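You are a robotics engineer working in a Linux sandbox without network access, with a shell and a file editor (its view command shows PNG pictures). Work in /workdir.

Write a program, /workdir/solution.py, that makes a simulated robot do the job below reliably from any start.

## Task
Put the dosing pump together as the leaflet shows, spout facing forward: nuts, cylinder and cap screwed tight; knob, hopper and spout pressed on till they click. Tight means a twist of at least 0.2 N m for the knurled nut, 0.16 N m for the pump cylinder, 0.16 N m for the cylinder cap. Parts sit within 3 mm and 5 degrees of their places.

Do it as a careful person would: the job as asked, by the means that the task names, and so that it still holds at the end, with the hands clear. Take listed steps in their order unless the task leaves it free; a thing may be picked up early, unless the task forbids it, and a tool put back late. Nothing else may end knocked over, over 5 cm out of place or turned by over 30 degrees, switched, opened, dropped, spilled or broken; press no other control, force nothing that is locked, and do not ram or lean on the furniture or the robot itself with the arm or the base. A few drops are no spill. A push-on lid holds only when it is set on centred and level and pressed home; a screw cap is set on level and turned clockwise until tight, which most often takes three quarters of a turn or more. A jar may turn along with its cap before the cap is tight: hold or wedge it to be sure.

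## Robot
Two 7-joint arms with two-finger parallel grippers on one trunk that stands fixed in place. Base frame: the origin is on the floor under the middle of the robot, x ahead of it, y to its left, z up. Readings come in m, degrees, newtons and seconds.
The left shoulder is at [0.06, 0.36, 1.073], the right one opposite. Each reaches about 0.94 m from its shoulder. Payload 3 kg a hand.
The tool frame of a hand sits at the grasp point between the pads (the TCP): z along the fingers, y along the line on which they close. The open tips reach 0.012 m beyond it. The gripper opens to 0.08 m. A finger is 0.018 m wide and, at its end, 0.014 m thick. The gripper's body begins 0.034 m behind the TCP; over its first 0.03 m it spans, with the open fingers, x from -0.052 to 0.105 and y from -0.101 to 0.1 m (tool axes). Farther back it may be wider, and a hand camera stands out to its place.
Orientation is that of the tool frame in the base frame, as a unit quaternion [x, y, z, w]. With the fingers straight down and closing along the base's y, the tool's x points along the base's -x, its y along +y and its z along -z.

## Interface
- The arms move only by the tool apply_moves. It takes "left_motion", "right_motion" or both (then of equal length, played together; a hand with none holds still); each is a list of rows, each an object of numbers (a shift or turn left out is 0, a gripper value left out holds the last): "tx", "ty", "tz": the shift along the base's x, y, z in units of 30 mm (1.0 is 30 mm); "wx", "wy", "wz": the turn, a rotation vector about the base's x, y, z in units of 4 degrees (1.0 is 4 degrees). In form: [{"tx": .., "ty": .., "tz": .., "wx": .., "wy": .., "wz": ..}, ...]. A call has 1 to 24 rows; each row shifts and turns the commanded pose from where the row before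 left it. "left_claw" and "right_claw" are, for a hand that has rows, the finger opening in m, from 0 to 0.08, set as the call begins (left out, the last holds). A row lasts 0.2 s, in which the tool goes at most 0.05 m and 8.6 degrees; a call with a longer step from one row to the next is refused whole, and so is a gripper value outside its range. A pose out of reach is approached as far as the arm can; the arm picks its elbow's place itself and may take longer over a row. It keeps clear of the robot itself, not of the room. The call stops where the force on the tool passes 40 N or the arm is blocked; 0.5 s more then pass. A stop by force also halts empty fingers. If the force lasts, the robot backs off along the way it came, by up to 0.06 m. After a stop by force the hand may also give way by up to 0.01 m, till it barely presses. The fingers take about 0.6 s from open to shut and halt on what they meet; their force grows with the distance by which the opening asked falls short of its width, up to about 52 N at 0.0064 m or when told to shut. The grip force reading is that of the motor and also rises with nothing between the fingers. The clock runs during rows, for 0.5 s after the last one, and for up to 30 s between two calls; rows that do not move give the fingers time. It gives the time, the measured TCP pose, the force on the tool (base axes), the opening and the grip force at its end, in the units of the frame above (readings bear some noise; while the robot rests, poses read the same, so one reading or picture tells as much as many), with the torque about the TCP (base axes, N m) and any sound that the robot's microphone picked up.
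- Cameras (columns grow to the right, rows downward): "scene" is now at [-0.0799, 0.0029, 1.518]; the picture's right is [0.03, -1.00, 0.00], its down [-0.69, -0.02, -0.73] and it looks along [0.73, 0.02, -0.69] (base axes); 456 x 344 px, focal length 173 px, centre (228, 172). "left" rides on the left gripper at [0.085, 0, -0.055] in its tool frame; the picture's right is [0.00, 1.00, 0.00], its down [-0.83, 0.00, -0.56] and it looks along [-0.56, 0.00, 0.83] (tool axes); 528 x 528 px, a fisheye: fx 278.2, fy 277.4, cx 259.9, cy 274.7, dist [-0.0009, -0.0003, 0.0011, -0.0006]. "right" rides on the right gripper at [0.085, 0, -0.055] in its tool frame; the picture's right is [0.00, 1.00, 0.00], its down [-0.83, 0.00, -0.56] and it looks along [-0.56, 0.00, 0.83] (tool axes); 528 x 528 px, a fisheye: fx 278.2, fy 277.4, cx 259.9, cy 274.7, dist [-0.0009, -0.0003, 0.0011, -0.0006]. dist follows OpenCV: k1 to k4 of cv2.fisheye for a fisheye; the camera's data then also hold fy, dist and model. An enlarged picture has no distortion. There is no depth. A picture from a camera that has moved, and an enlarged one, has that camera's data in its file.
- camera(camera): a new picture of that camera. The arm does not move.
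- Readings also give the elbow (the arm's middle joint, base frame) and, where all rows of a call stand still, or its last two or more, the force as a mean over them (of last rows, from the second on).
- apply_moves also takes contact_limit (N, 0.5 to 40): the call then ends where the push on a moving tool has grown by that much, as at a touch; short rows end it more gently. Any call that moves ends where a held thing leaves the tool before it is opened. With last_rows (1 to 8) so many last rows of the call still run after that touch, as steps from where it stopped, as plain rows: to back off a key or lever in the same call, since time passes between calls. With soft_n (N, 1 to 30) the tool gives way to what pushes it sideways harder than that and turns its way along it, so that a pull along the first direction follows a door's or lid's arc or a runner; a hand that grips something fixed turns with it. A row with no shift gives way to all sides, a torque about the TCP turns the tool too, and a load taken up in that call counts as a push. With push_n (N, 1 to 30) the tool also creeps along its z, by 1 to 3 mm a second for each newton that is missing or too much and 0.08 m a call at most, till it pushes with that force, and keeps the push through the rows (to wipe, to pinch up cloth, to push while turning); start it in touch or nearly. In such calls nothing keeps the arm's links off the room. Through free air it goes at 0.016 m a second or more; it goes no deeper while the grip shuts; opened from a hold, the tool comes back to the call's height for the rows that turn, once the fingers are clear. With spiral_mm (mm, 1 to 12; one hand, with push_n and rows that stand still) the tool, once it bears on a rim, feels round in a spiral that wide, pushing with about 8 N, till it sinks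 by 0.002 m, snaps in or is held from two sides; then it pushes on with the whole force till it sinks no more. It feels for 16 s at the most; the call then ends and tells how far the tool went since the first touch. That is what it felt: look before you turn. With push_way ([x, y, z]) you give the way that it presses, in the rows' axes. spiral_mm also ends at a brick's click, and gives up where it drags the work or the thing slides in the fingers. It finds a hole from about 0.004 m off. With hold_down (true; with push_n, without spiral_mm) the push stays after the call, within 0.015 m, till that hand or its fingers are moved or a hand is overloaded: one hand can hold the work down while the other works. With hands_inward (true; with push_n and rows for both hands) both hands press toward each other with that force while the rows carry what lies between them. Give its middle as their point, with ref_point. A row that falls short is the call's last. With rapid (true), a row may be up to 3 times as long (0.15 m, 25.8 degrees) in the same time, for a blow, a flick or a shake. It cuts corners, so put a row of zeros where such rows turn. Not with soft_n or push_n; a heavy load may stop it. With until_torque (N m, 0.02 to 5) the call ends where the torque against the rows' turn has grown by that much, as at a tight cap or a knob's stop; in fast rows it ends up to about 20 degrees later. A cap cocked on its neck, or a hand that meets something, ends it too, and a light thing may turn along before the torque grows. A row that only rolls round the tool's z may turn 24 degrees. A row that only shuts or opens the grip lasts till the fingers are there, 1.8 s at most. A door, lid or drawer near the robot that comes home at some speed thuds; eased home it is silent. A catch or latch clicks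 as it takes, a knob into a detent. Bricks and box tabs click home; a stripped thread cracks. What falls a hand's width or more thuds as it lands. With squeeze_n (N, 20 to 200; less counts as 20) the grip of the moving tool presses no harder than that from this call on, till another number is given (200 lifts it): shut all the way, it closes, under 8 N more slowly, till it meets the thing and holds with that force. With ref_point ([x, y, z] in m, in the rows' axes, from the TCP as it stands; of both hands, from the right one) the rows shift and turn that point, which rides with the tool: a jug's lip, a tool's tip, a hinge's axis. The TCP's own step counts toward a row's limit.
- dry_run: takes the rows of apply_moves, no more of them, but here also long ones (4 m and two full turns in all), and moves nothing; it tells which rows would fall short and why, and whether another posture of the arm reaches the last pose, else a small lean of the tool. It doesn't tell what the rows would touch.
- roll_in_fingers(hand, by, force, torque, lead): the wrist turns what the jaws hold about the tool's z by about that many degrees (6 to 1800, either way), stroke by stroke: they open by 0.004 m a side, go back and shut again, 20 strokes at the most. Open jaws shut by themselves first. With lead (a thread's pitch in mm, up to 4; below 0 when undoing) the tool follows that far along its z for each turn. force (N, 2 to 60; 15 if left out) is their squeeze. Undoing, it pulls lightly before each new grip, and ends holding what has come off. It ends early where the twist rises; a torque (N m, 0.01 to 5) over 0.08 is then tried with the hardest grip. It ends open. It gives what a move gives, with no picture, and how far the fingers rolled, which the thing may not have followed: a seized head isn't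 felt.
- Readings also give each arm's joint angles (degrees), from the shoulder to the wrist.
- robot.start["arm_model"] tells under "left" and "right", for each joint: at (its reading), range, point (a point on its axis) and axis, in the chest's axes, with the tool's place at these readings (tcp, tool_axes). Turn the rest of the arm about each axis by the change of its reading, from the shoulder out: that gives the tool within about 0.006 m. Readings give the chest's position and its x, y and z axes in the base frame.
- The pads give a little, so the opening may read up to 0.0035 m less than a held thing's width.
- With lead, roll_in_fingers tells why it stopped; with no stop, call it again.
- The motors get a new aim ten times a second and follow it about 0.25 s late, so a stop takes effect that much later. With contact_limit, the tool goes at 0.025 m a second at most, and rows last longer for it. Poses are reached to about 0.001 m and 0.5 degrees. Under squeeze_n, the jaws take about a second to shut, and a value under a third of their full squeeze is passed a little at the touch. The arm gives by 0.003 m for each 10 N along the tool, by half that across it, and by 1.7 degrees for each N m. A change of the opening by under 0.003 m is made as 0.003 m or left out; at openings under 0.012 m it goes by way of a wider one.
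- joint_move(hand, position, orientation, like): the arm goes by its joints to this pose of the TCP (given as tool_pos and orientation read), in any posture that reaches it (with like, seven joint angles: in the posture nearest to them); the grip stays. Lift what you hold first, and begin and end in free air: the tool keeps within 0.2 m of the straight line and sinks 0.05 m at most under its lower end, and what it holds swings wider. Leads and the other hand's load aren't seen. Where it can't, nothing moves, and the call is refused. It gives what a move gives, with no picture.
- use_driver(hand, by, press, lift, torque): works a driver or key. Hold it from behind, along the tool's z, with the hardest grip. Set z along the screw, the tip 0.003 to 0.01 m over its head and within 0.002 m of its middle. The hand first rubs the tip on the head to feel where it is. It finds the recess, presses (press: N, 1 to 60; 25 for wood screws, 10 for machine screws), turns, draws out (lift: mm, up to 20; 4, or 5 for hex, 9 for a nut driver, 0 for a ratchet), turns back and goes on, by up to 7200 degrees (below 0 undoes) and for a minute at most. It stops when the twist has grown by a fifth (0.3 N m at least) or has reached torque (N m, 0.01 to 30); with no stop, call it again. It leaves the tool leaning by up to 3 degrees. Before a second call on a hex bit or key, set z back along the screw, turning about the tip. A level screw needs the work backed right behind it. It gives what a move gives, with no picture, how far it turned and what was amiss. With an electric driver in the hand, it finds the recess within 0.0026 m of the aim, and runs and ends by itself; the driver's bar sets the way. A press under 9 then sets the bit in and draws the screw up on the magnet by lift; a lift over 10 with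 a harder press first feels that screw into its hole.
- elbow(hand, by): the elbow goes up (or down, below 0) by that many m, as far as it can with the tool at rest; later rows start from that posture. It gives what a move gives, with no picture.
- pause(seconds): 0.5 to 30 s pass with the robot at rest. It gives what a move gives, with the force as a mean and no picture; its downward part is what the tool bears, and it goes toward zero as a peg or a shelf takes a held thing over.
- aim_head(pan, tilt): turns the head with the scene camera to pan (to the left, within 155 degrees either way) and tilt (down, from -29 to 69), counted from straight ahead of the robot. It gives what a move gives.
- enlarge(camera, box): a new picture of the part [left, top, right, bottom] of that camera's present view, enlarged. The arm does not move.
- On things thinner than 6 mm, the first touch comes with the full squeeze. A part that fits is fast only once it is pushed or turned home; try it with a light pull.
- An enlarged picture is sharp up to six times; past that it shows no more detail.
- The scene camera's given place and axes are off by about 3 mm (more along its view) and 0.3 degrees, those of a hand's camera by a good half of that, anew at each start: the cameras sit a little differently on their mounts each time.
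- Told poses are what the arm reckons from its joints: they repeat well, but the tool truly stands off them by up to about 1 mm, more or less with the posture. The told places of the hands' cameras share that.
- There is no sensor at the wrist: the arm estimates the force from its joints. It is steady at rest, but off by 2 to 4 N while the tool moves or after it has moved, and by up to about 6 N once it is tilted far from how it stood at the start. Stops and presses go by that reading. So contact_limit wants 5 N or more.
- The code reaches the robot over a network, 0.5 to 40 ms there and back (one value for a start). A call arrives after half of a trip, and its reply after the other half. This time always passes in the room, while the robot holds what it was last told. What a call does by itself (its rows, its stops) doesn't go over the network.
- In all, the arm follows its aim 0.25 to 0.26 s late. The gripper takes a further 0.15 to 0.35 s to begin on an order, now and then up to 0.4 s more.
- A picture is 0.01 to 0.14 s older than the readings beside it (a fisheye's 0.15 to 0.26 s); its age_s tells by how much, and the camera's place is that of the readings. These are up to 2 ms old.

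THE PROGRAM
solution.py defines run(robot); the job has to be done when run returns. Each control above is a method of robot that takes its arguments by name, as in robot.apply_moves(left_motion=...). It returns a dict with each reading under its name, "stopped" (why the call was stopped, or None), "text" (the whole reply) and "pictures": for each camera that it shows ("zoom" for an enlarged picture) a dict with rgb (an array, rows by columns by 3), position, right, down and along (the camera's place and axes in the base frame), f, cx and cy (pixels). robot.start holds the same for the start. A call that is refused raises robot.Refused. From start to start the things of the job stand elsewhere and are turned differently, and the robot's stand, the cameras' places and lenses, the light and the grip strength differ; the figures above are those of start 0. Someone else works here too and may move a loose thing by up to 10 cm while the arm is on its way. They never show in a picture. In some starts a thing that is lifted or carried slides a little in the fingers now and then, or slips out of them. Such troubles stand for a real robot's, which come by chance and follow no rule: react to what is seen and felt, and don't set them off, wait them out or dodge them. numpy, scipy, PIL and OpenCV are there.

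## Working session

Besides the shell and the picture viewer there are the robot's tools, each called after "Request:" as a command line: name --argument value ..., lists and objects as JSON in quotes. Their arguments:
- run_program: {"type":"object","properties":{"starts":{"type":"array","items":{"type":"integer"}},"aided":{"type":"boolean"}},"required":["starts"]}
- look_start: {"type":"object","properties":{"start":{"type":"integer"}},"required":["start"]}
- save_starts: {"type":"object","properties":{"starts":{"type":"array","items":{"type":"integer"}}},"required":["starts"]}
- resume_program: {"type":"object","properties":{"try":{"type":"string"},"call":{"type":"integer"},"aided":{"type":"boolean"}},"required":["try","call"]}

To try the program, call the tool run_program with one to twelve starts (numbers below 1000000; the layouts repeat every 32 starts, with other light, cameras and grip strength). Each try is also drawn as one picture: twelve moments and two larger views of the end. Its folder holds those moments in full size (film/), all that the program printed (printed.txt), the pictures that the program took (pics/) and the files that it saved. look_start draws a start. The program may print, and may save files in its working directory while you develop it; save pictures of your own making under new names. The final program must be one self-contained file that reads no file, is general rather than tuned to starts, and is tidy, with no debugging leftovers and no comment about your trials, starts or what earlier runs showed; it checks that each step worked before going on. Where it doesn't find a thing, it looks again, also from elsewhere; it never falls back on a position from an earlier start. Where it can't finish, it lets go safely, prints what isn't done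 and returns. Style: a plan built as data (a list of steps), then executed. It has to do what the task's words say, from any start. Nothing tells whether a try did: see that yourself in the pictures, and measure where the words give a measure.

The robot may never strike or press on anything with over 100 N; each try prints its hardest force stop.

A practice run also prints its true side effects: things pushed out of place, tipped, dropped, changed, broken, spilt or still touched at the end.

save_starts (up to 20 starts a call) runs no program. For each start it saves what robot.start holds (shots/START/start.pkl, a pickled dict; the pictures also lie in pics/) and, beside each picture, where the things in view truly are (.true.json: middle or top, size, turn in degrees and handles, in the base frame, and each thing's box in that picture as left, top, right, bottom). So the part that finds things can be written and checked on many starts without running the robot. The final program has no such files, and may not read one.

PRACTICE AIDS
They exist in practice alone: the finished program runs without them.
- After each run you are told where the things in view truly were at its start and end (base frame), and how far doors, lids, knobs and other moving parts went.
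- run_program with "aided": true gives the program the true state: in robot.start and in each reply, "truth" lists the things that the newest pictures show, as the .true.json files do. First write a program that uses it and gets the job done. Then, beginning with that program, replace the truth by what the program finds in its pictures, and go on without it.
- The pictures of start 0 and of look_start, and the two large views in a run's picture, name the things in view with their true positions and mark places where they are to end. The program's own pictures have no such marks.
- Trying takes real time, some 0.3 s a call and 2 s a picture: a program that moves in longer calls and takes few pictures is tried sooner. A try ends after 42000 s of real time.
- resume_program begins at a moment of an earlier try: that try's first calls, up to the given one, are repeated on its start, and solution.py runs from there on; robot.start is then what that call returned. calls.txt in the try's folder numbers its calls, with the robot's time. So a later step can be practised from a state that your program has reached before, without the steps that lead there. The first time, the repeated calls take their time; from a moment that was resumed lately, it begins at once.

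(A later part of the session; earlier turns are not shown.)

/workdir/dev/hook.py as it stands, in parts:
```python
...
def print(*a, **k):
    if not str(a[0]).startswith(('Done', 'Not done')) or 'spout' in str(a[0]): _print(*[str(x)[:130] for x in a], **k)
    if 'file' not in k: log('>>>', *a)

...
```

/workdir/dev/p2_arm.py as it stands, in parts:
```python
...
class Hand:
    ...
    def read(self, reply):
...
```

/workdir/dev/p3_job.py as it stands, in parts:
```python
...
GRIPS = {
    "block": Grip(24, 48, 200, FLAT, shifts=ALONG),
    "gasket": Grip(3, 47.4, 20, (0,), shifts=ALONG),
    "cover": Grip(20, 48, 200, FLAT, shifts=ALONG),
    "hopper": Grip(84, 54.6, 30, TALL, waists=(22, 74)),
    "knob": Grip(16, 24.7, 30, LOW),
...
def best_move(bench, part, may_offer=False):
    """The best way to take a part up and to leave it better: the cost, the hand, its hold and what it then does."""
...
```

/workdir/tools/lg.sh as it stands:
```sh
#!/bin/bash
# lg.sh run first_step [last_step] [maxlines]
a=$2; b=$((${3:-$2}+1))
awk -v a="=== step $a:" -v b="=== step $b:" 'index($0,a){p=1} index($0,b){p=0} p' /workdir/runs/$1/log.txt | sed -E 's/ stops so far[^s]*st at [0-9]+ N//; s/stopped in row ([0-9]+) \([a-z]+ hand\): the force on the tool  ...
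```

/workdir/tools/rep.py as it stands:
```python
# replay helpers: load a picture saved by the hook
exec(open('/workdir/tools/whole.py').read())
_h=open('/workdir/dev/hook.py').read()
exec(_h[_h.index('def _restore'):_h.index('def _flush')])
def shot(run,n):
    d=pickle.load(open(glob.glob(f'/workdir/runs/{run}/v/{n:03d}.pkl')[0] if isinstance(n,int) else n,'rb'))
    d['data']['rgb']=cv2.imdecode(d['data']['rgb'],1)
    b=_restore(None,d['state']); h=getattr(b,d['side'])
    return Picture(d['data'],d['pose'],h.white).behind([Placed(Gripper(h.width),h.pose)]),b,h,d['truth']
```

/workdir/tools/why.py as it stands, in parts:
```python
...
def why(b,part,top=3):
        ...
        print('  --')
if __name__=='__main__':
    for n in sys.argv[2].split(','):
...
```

View /tmp/m.png

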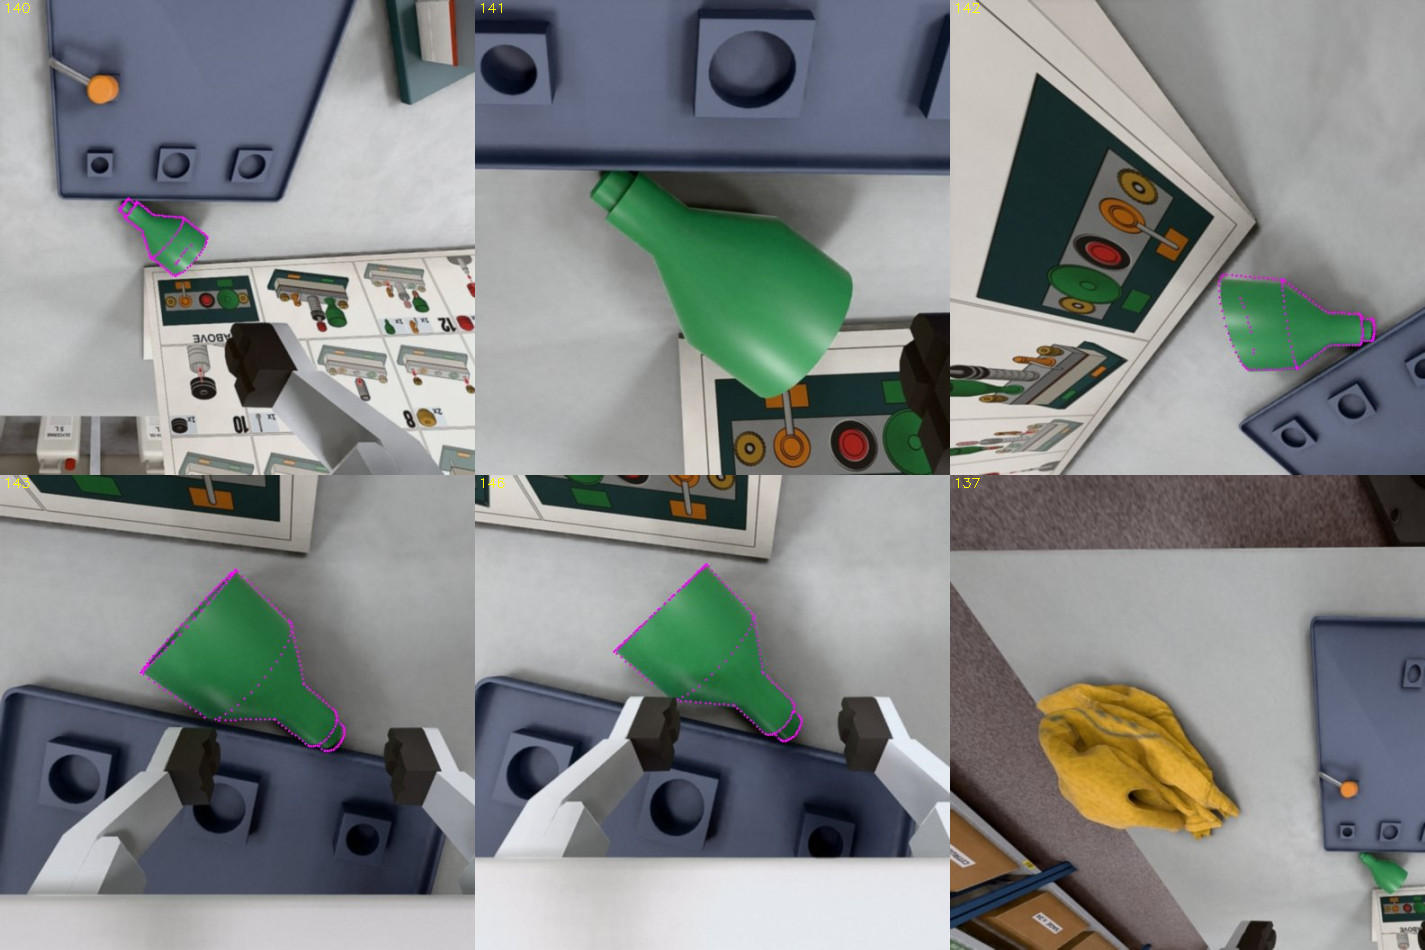

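```bash
cd /workdir; W=200 tools/lg.sh 048_start62 13 13 34; echo; W=200 tools/lg.sh 048_start65 12 12 36
```

```text
380 === step 13: setting the cap in,screwing it tight   cpu 141 wall 1057
380 plan mount cap tilt 0 cost 5.0
381 R r16 dt6.2 claw: 0.062 [813.9,-83.1,806.4] y-0 l10 q7 27 F [1.4,1.5,0.8] T0.02 w61.6
p115 383 fit cap sup 0.81 col 1.00 m 128 at [812.6,-82.5,745.0] yaw -0.0 tilt 0.0 shift [-1.3,0.1,-0.0] | err [0.6,0.5] z -0.0 yaw 0.0
383 R r1 dt0.8  [812.5,-83.2,792.5] y-0 l10 q7 28 F [1.3,1.3,-0.9] T-0.14 w61.6
384 R r2 dt2.1 cl: 8 [812.6,-82.8,766.0] y-0 l10 q7 27 F [-1.3,1.1,-0.9] T0.15 w61.6 STOP-contact r2
385 R r2 dt1.7 sq: 30,claw: 0.0 [812.0,-82.8,765.2] y-0 l10 q7 27 F [-0.3,1.5,-0.8] T0.05 w41.3
386 R r3 dt1.1  [811.9,-82.7,785.5] y-0 l10 q7 27 F [-0.7,0.8,-0.6] T0.07 w41.3
387 R r9 dt2.3  [731.0,-9.9,947.0] y8 l10 q7 27 F [1.1,-0.3,-1.1] T0.13 w41.3
388 R r4 dt1.3 claw: 0.0573 [690.2,26.9,946.5] y12 l10 q7 28 F [-1.5,1.5,-1.1] T-0.15 w57.3 heard: thud
388 >>> Setback in setting the cap in,screwing it tight: FORCED DROP
389 R r10 dt3.9 claw: 0.0 [690.3,26.9,946.5] y12 l10 q7 28 F [-1.5,1.3,-0.9] T-0.12 w0.0
390 R r1 dt1.1 claw: 0.012 [690.3,26.9,946.5] y12 l10 q7 28 F [-1.6,1.2,-1.0] T-0.13 w12.1
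391 R r3 dt2.1 cl: 20 [690.1,26.3,976.8] y12 l10 q7 27 F [-0.5,-1.0,-1.6] T-0.05 w12.1
392 R r24 dt5.5 claw: 0.08 [690.4,27.0,844.8] y165 l-0 q7 -118 F [1.3,1.5,-1.4] T-0.05 w79.6
393 R r3 dt1.1 claw: 0.08 [690.6,26.4,812.5] y165 l-0 q7 -117 F [-0.8,0.8,-1.0] T0.06 w79.6
395 R r24 dt5.4 claw: 0.08 [691.0,27.4,939.5] y15 l-0 q7 22 F [-0.2,1.4,-0.1] T-0.05 w79.6
396 R r9 dt2.3 claw: 0.08 [690.7,26.6,853.0] y-15 l-0 q7 50 F [1.0,0.7,-1.5] T-0.14 w79.6
p117 397 fit stray cap x2 m [13,8,6] sup 0.35 col 0.64 mid [668.0,24.0,763.0] tilt 45 | no truth cpu 14.6
398 R r9 dt17.0 claw: 0.08 [650.6,26.6,1010.0] y0 l-0 q7 37 F [1.9,0.3,-0.8] T-0.03 w79.6
p121 402 fit stray cap x1 m [10,0] sup 0.31 col 0.61 mid [612.0,7.0,832.0] tilt 92 | no truth cpu 3.6
402 fit stray cap x1 m [5,0] sup 0.38 col 0.48 mid [631.0,26.0,822.0] tilt 22 | no truth cpu 3.7
402 fit stray cap x1 m [6,-8] sup 0.45 col 0.18 mid [860.0,-40.0,775.0] tilt 82 | no truth cpu 3.0
403 R r11 dt14.4 claw: 0.08 [612.1,7.0,868.3] y30 l-0 q7 11 F [0.1,1.0,-0.8] T0.00 w79.6
405 R r24 dt5.4 claw: 0.08 [612.0,6.5,938.7] y-172 l-0 q7 -137 F [1.0,0.5,-1.2] T-0.13 w79.6
406 R r8 dt2.1 claw: 0.08 [611.9,7.3,867.9] y-150 l-0 q7 -155 F [0.4,0.5,0.4] T0.05 w79.6
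p123 407 fit stray cap x2 m [6,3,2] sup 0.43 col 0.44 mid [605.0,9.0,838.0] tilt 46 | no truth cpu 9.5
408 R r24 dt15.0 claw: 0.08 [618.3,40.1,978.6] y47 l-0 q7 -5 F [-1.0,0.0,-1.5] T-0.14 w79.6
409 R r8 dt2.1 claw: 0.08 [620.2,50.0,1010.2] y0 l-0 q7 40 F [-0.3,0.3,0.9] T-0.01 w79.6
p127 413 fit stray cap x1 m [0,-2] sup 0.29 mid [635.0,-30.0,771.0] tilt 94 | no truth cpu 3.1
413 fit stray cap x1 m [0,0] sup 0.63 mid [655.0,90.0,817.0] tilt 0 | no truth cpu 2.0
413 fit stray cap x1 m [-8,-8] sup 0.25 col 0.44 mid [705.0,-44.0,760.0] tilt 88 | no truth cpu 1.8
413 fit stray cap x1 m [0,0] sup 0.00 mid [693.0,95.0,748.0] tilt 0 | no truth cpu 2.8
414 R r8 dt12.1 claw: 0.08 [724.9,8.2,1009.8] y0 l-0 q7 32 F [-1.0,-0.5,-1.3] T-0.01 w79.6

275 === step 12: setting the piston in   cpu 97 wall 740
275 plan mount piston tilt 0 cost 1.8
276 R r15 dt5.4 claw: 0.0303 [899.7,-282.0,874.8] y30 l20 q7 -25 F [1.0,0.6,-1.4] T-0.01 w30.2
p87 278 fit piston sup 0.75 col 1.00 m 122 at [900.8,-282.9,745.0] yaw -0.0 tilt 0.0 shift [-0.5,0.1,-0.0] | err [-1.2,1.1] z -0.0 yaw 0.0
278 R r1 dt0.9  [900.7,-281.9,860.5] y30 l20 q7 -25 F [-1.2,-0.9,0.1] T0.14 w30.2
279 R r2 dt1.8 cl: 8 [900.4,-282.5,829.4] y30 l20 q7 -26 F [2.0,0.4,0.9] T0.20 w30.2
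280 R r2 dt1.9 sq: 30,claw: 0.0 [900.4,-282.5,829.4] y30 l20 q7 -26 F [1.9,0.3,0.9] T0.20 w9.9
281 R r3 dt1.1  [900.9,-282.7,849.5] y30 l20 q7 -25 F [-0.2,0.6,-0.3] T0.09 w9.9
282 R r10 dt2.7  [797.4,-123.2,971.4] y46 l20 q7 -25 F [-1.0,-0.6,-0.9] T0.02 w9.9
283 R r4 dt1.3 claw: 0.0259 [764.7,-71.4,972.5] y51 l20 q7 -26 F [1.0,-1.2,-0.9] T0.13 w25.7 heard: thud
283 >>> Setback in setting the piston in: FORCED DROP
284 R r10 dt3.3 claw: 0.0 [764.8,-71.5,972.5] y51 l20 q7 -26 F [1.0,-1.2,-0.9] T0.14 w0.0
285 R r1 dt1.0 claw: 0.012 [764.8,-71.6,972.4] y51 l20 q7 -26 F [1.0,-1.2,-1.0] T0.14 w12.0
286 R r3 dt2.1 cl: 20 [764.5,-71.9,1002.1] y51 l20 q7 -26 F [-0.1,-0.4,-1.1] T0.00 w12.0
287 R r11 dt2.8 claw: 0.08 [764.2,-71.1,884.5] y-0 l-0 q7 27 F [-1.6,0.2,-0.1] T0.18 w80.1
289 R r23 dt5.3 claw: 0.08 [764.7,-70.6,884.7] y150 l-0 q7 -114 F [1.6,-1.5,-1.1] T-0.05 w80.1
p89 290 fit stray piston x2 m [1,-15,-16] sup 0.20 col 0.34 mid [740.0,-70.0,743.0] tilt 84 | err [-144.0,-70.0,-6.0] tilt 96 cpu 10.8
291 R r23 dt16.0 claw: 0.08 [724.5,-71.3,1009.7] y0 l0 q7 28 F [0.8,0.9,0.0] T-0.01 w80.1
p93 295 fit stray piston x1 m [7,-15] sup 0.47 col 1.00 mid [751.0,-52.0,744.0] tilt 66 | err [-133.0,-52.0,-5.0] tilt 96 cpu 5.7
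295 fit stray piston x1 m [-7,-18] sup 0.34 col 0.34 mid [677.0,45.0,857.0] tilt 0 | err [-207.0,45.0,108.0] tilt 96 cpu 4.9
295 fit stray piston x1 m [-20,-28] sup 0.28 col 0.48 mid [829.0,-207.0,798.0] tilt 0 | err [-55.0,-207.0,49.0] tilt 96 cpu 4.2
295 fit stray piston x1 m [92,80] sup 0.56 col 0.98 mid [869.0,-1.0,762.0] tilt 98 | err [-15.0,-1.0,13.0] tilt 96 cpu 5.7
296 R r8 dt23.2 claw: 0.08 [793.5,-34.9,884.7] y0 l0 q7 27 F [-0.2,-0.3,0.0] T0.08 w80.1
298 R r23 dt5.2 claw: 0.08 [793.7,-35.3,884.8] y150 l-0 q7 -119 F [-0.4,0.0,-1.0] T-0.02 w80.1
p95 299 fit stray piston x2 m [157,157,156] sup 0.69 col 1.00 mid [884.0,1.0,748.0] tilt 96 | err [0.0,1.0,-1.0] tilt 96 cpu 18.4
299 plan mount piston tilt 96 cost inf
299 plan move piston tilt 96 at [884.0,1.0,748.0] cost inf None cpu 0.0
299 >>> Setback in setting the piston in: no hand gets at the piston
300 R r1 dt19.2 claw: 0.08 [793.7,-35.3,884.8] y150 l-0 q7 -119 F [-0.4,-0.1,-1.0] T0.01 w80.1
301 R r3 dt2.2 cl: 20 [793.5,-35.8,914.4] y150 l-0 q7 -119 F [-0.7,0.9,-2.3] T0.02 w80.1
302 R r8 dt2.2 claw: 0.08 [794.6,-37.8,884.6] y105 l-0 q7 -76 F [-0.3,1.0,-0.9] T0.04 w80.1
304 R r23 dt5.2 claw: 0.08 [794.9,-37.9,884.5] y-60 l-0 q7 85 F [2.6,-0.3,-2.2] T0.19 w80.1
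p97 305 fit stray piston x2 m [135,130,-9] sup 0.66 col 0.99 mid [884.0,1.0,748.0] tilt 96 | err [0.0,1.0,-1.0] tilt 96 cpu 14.0
305 plan mount piston tilt 96 cost inf
305 plan move piston tilt 96 at [884.0,1.0,748.0] cost inf None cpu 0.0
305 >>> Setback in setting the piston in: no hand gets at the piston
```

```bash
cd /workdir; W=200 tools/lg.sh 048_start62 13 13 400 | grep -E "stray|plan|>>>" | sed -n 14,50p | cut -c1-150; python3 tools/why.py 048_start65 95 piston
```

```text
418 fit stray cap x1 m [52,31] sup 0.42 col 1.00 mid [998.0,-100.0,761.0] tilt 13 | no truth cpu 2.5
418 fit stray cap x1 m [7,5] sup 0.19 col 0.42 mid [1013.0,113.0,764.0] tilt 43 | no truth cpu 1.8
p133 423 fit stray cap x2 m [27,0,0] sup 0.39 col 1.00 mid [1005.0,-108.0,752.0] tilt 179 | no truth cpu 5.2
423 plan mount cap tilt 179 cost inf
423 plan move cap tilt 179 at [1005.0,-108.0,752.0] cost inf None cpu 0.0
423 >>> Setback in setting the cap in,screwing it tight: no hand gets at the cap
p135 430 fit stray cap x2 m [62,61,-18] sup 0.38 col 0.82 mid [1014.0,-107.0,749.0] tilt 179 | no truth cpu 6.9
430 plan mount cap tilt 179 cost inf
430 plan move cap tilt 179 at [1014.0,-107.0,749.0] cost inf None cpu 0.0
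430 >>> Setback in setting the cap in,screwing it tight: no hand gets at the cap
p137 436 fit stray cap x2 m [34,34,0] sup 0.36 col 0.72 mid [1014.0,-107.0,749.0] tilt 180 | no truth cpu 5.1
436 plan mount cap tilt 180 cost inf
436 plan move cap tilt 180 at [1014.0,-107.0,749.0] cost inf None cpu 0.0
436 >>> Setback in setting the cap in,screwing it tight: no hand gets at the cap
p139 442 fit stray cap x2 m [113,110,0] sup 0.52 col 1.00 mid [1015.0,-107.0,748.0] tilt 180 | no truth cpu 6.7
442 plan mount cap tilt 180 cost inf
442 plan move cap tilt 180 at [1015.0,-107.0,748.0] cost inf None cpu 0.0
442 >>> Setback in setting the cap in,screwing it tight: no hand gets at the cap
p141 448 fit stray cap x2 m [37,36,0] sup 0.50 col 0.50 mid [1014.0,-107.0,750.0] tilt 179 | no truth cpu 4.3
448 plan mount cap tilt 179 cost inf
448 plan move cap tilt 179 at [1014.0,-107.0,750.0] cost inf None cpu 0.0
448 >>> Setback in setting the cap in,screwing it tight: no hand gets at the cap
p143 454 fit stray cap x2 m [106,100,0] sup 0.51 col 1.00 mid [1014.0,-107.0,748.0] tilt 180 | no truth cpu 6.1
454 plan mount cap tilt 180 cost inf
454 plan move cap tilt 180 at [1014.0,-107.0,748.0] cost inf None cpu 0.0
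454 >>> Setback in setting the cap in,screwing it tight: no hand gets at the cap
p145 460 fit stray cap x2 m [36,35,0] sup 0.36 col 0.89 mid [1014.0,-107.0,749.0] tilt 180 | no truth cpu 6.5
460 plan mount cap tilt 180 cost inf
460 plan move cap tilt 180 at [1014.0,-107.0,749.0] cost inf None cpu 0.0
460 >>> Setback in setting the cap in,screwing it tight: no hand gets at the cap
p147 466 fit stray cap x2 m [108,104,0] sup 0.51 col 1.00 mid [1015.0,-107.0,748.0] tilt 180 | no truth cpu 5.6
466 plan mount cap tilt 180 cost inf
466 plan move cap tilt 180 at [1015.0,-107.0,748.0] cost inf None cpu 0.0
466 >>> Setback in setting the cap in,screwing it tight: no hand gets at the cap
p149 472 fit stray cap x2 m [39,39,0] sup 0.50 col 0.50 mid [1014.0,-107.0,749.0] tilt 180 | no truth cpu 3.9
472 plan mount cap tilt 180 cost inf
472 plan move cap tilt 180 at [1014.0,-107.0,749.0] cost inf None cpu 0.0
piston mid [ 0.869 -0.001  0.762] axis [-0.69  0.71 -0.14] stand [0.696 0.034 0.74 ] 108
  116 l head 119 lean -40 skew 15 erect 58 w 60 | reach -3 roll -172 body 14 ground 20 fing 75 own 10 back 0.0 offer 5591
  117 l head -61 lean 30 skew -15 erect -68 w 60 | reach -15 roll 8 body 16 ground 3 fing 76 own 10 back 0.0 offer inf
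  135 l head -31 lean 20 skew 15 erect -78 w 60 | reach -20 roll 38 body 30 ground 22 fing 79 own 10 back 0.0 offer inf
  --
  179 l head 179 lean -20 skew -44 erect 82 w 60 | reach -24 roll -112 body 48 ground 44 fing 96 own 8 back 0.0 offer 85
  286 l head 134 lean -30 skew -0 erect 68 w 32 | reach -29 roll -156 body 28 ground 31 fing 90 own 5 back 0.0 offer 18
  163 l head 164 lean -20 skew -30 erect 79 w 60 | reach -20 roll -127 body 51 ground 44 fing 85 own 9 back 0.0 offer 173
  --
```

```bash
cd /workdir; cat tools/rep.py; cat tools/ed.py; cat tools/mk.sh tools/dev.sh; cat > /tmp/t1.py <<'E'
exec(open('/workdir/tools/why.py').read().split("if __name__")[0])
p,b,h,tr=shot('048_start65',98)
part=next(q for q in b.loose if q.kind=='piston')
for w in ((32,60),(32,60,86)):
    GRIPS['piston']=replace(GRIPS['piston'],waists=w)
    why(b,part)
    c,hand,hold,leave=best_move(b,part,True); print(w,c,hand and hand.side,leave)
E
python3 /tmp/t1.py
```

```text
# replay helpers: load a picture saved by the hook
exec(open('/workdir/tools/whole.py').read())
_h=open('/workdir/dev/hook.py').read()
exec(_h[_h.index('def _restore'):_h.index('def _flush')])
def shot(run,n):
    d=pickle.load(open(glob.glob(f'/workdir/runs/{run}/v/{n:03d}.pkl')[0] if isinstance(n,int) else n,'rb'))
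    d['data']['rgb']=cv2.imdecode(d['data']['rgb'],1)
    b=_restore(None,d['state']); h=getattr(b,d['side'])
    return Picture(d['data'],d['pose'],h.white).behind([Placed(Gripper(h.width),h.pose)]),b,h,d['truth']
def edit(path, *pairs):
    p=open(path).read()
    for a,b in zip(pairs[::2],pairs[1::2]):
        assert p.count(a)==1,(p.count(a),a)
        p=p.replace(a,b)
    open(path,'w').write(p)
P1,P2,P3=[f'/workdir/dev/{f}.py' for f in ('p1_vision','p2_arm','p3_job')]
#!/bin/bash
# mk.sh files... -> solution.py
cat "$@" > /workdir/solution.py
#!/bin/bash
# dev.sh [last_step] [resume_pickle]
cd /workdir; cat dev/p1_vision.py dev/p2_arm.py dev/p3_job.py dev/hook.py > solution.py
[ -n "$1" ] && echo "LAST = $1" >> solution.py
[ -n "$2" ] && echo "RESUME = '$2'" >> solution.py
python3 -c "import ast;ast.parse(open('/workdir/solution.py').read())"
piston mid [0.884 0.001 0.748] axis [-0.72  0.69 -0.1 ] stand [0.696 0.034 0.74 ] 108
  200 l head 121 lean -40 skew 15 erect 56 w 60 | reach -9 roll -171 body 24 ground 16 fing 92 own 7 back 12.0 offer 8465
  205 l head 121 lean -30 skew 15 erect 66 w 60 | reach -22 roll -171 body 28 ground 23 fing 93 own 6 back 10.5 offer 1905
  218 l head -59 lean 30 skew -15 erect -66 w 60 | reach -22 roll 9 body 28 ground -2 fing 93 own 6 back 10.5 offer inf
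  --
  466 l head 121 lean -30 skew 15 erect 66 w 32 | reach -49 roll -170 body 41 ground 28 fing 107 own 2 back 7.2 offer 11
  516 l head 151 lean -20 skew -15 erect 76 w 32 | reach -57 roll -140 body 64 ground 39 fing 112 own 2 back 6.1 offer 2
  509 l head 166 lean -10 skew -30 erect 87 w 60 | reach -58 roll -125 body 76 ground 44 fing 105 own 7 back 7.7 offer 15
  --
(32, 60) inf None None
piston mid [0.884 0.001 0.748] axis [-0.72  0.69 -0.1 ] stand [0.696 0.034 0.74 ] 108
  80 l head -44 lean 20 skew 0 erect -76 w 86 | reach -9 roll 24 body 17 ground 17 fing 83 own 6 back 12.0 offer inf
  108 l head 136 lean -20 skew 0 erect 76 w 86 | reach -9 roll -156 body 17 ground 28 fing 83 own 6 back 12.0 offer 4729
  115 l head -59 lean 20 skew -15 erect -76 w 86 | reach -17 roll 9 body 19 ground 17 fing 82 own 6 back 12.0 offer inf
  --
  466 l head 121 lean -30 skew 15 erect 66 w 32 | reach -49 roll -170 body 41 ground 28 fing 107 own 2 back 7.2 offer 11
  516 l head 151 lean -20 skew -15 erect 76 w 32 | reach -57 roll -140 body 64 ground 39 fing 112 own 2 back 6.1 offer 2
  509 l head 166 lean -10 skew -30 erect 87 w 60 | reach -58 roll -125 body 76 ground 44 fing 105 own 7 back 7.7 offer 15
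  --
(32, 60, 86) 8243.59236990262 left <function offer at 0x7fa5a8b5c400>
```

```bash
cd /workdir; tools/mk.sh dev/p1_vision.py dev/p2_arm.py dev/p3_job.py; python3 -c "import ast;ast.parse(open('solution.py').read())"; wc solution.py; python3 tools/lint.py 120
```

```text
  2325  14536 115916 solution.py
unused local edges eye
unused local edges eye
dev/p1_vision.py 822 long: 0 []
dev/p2_arm.py 336 long: 0 []
dev/p3_job.py 1170 long: 0 []
```

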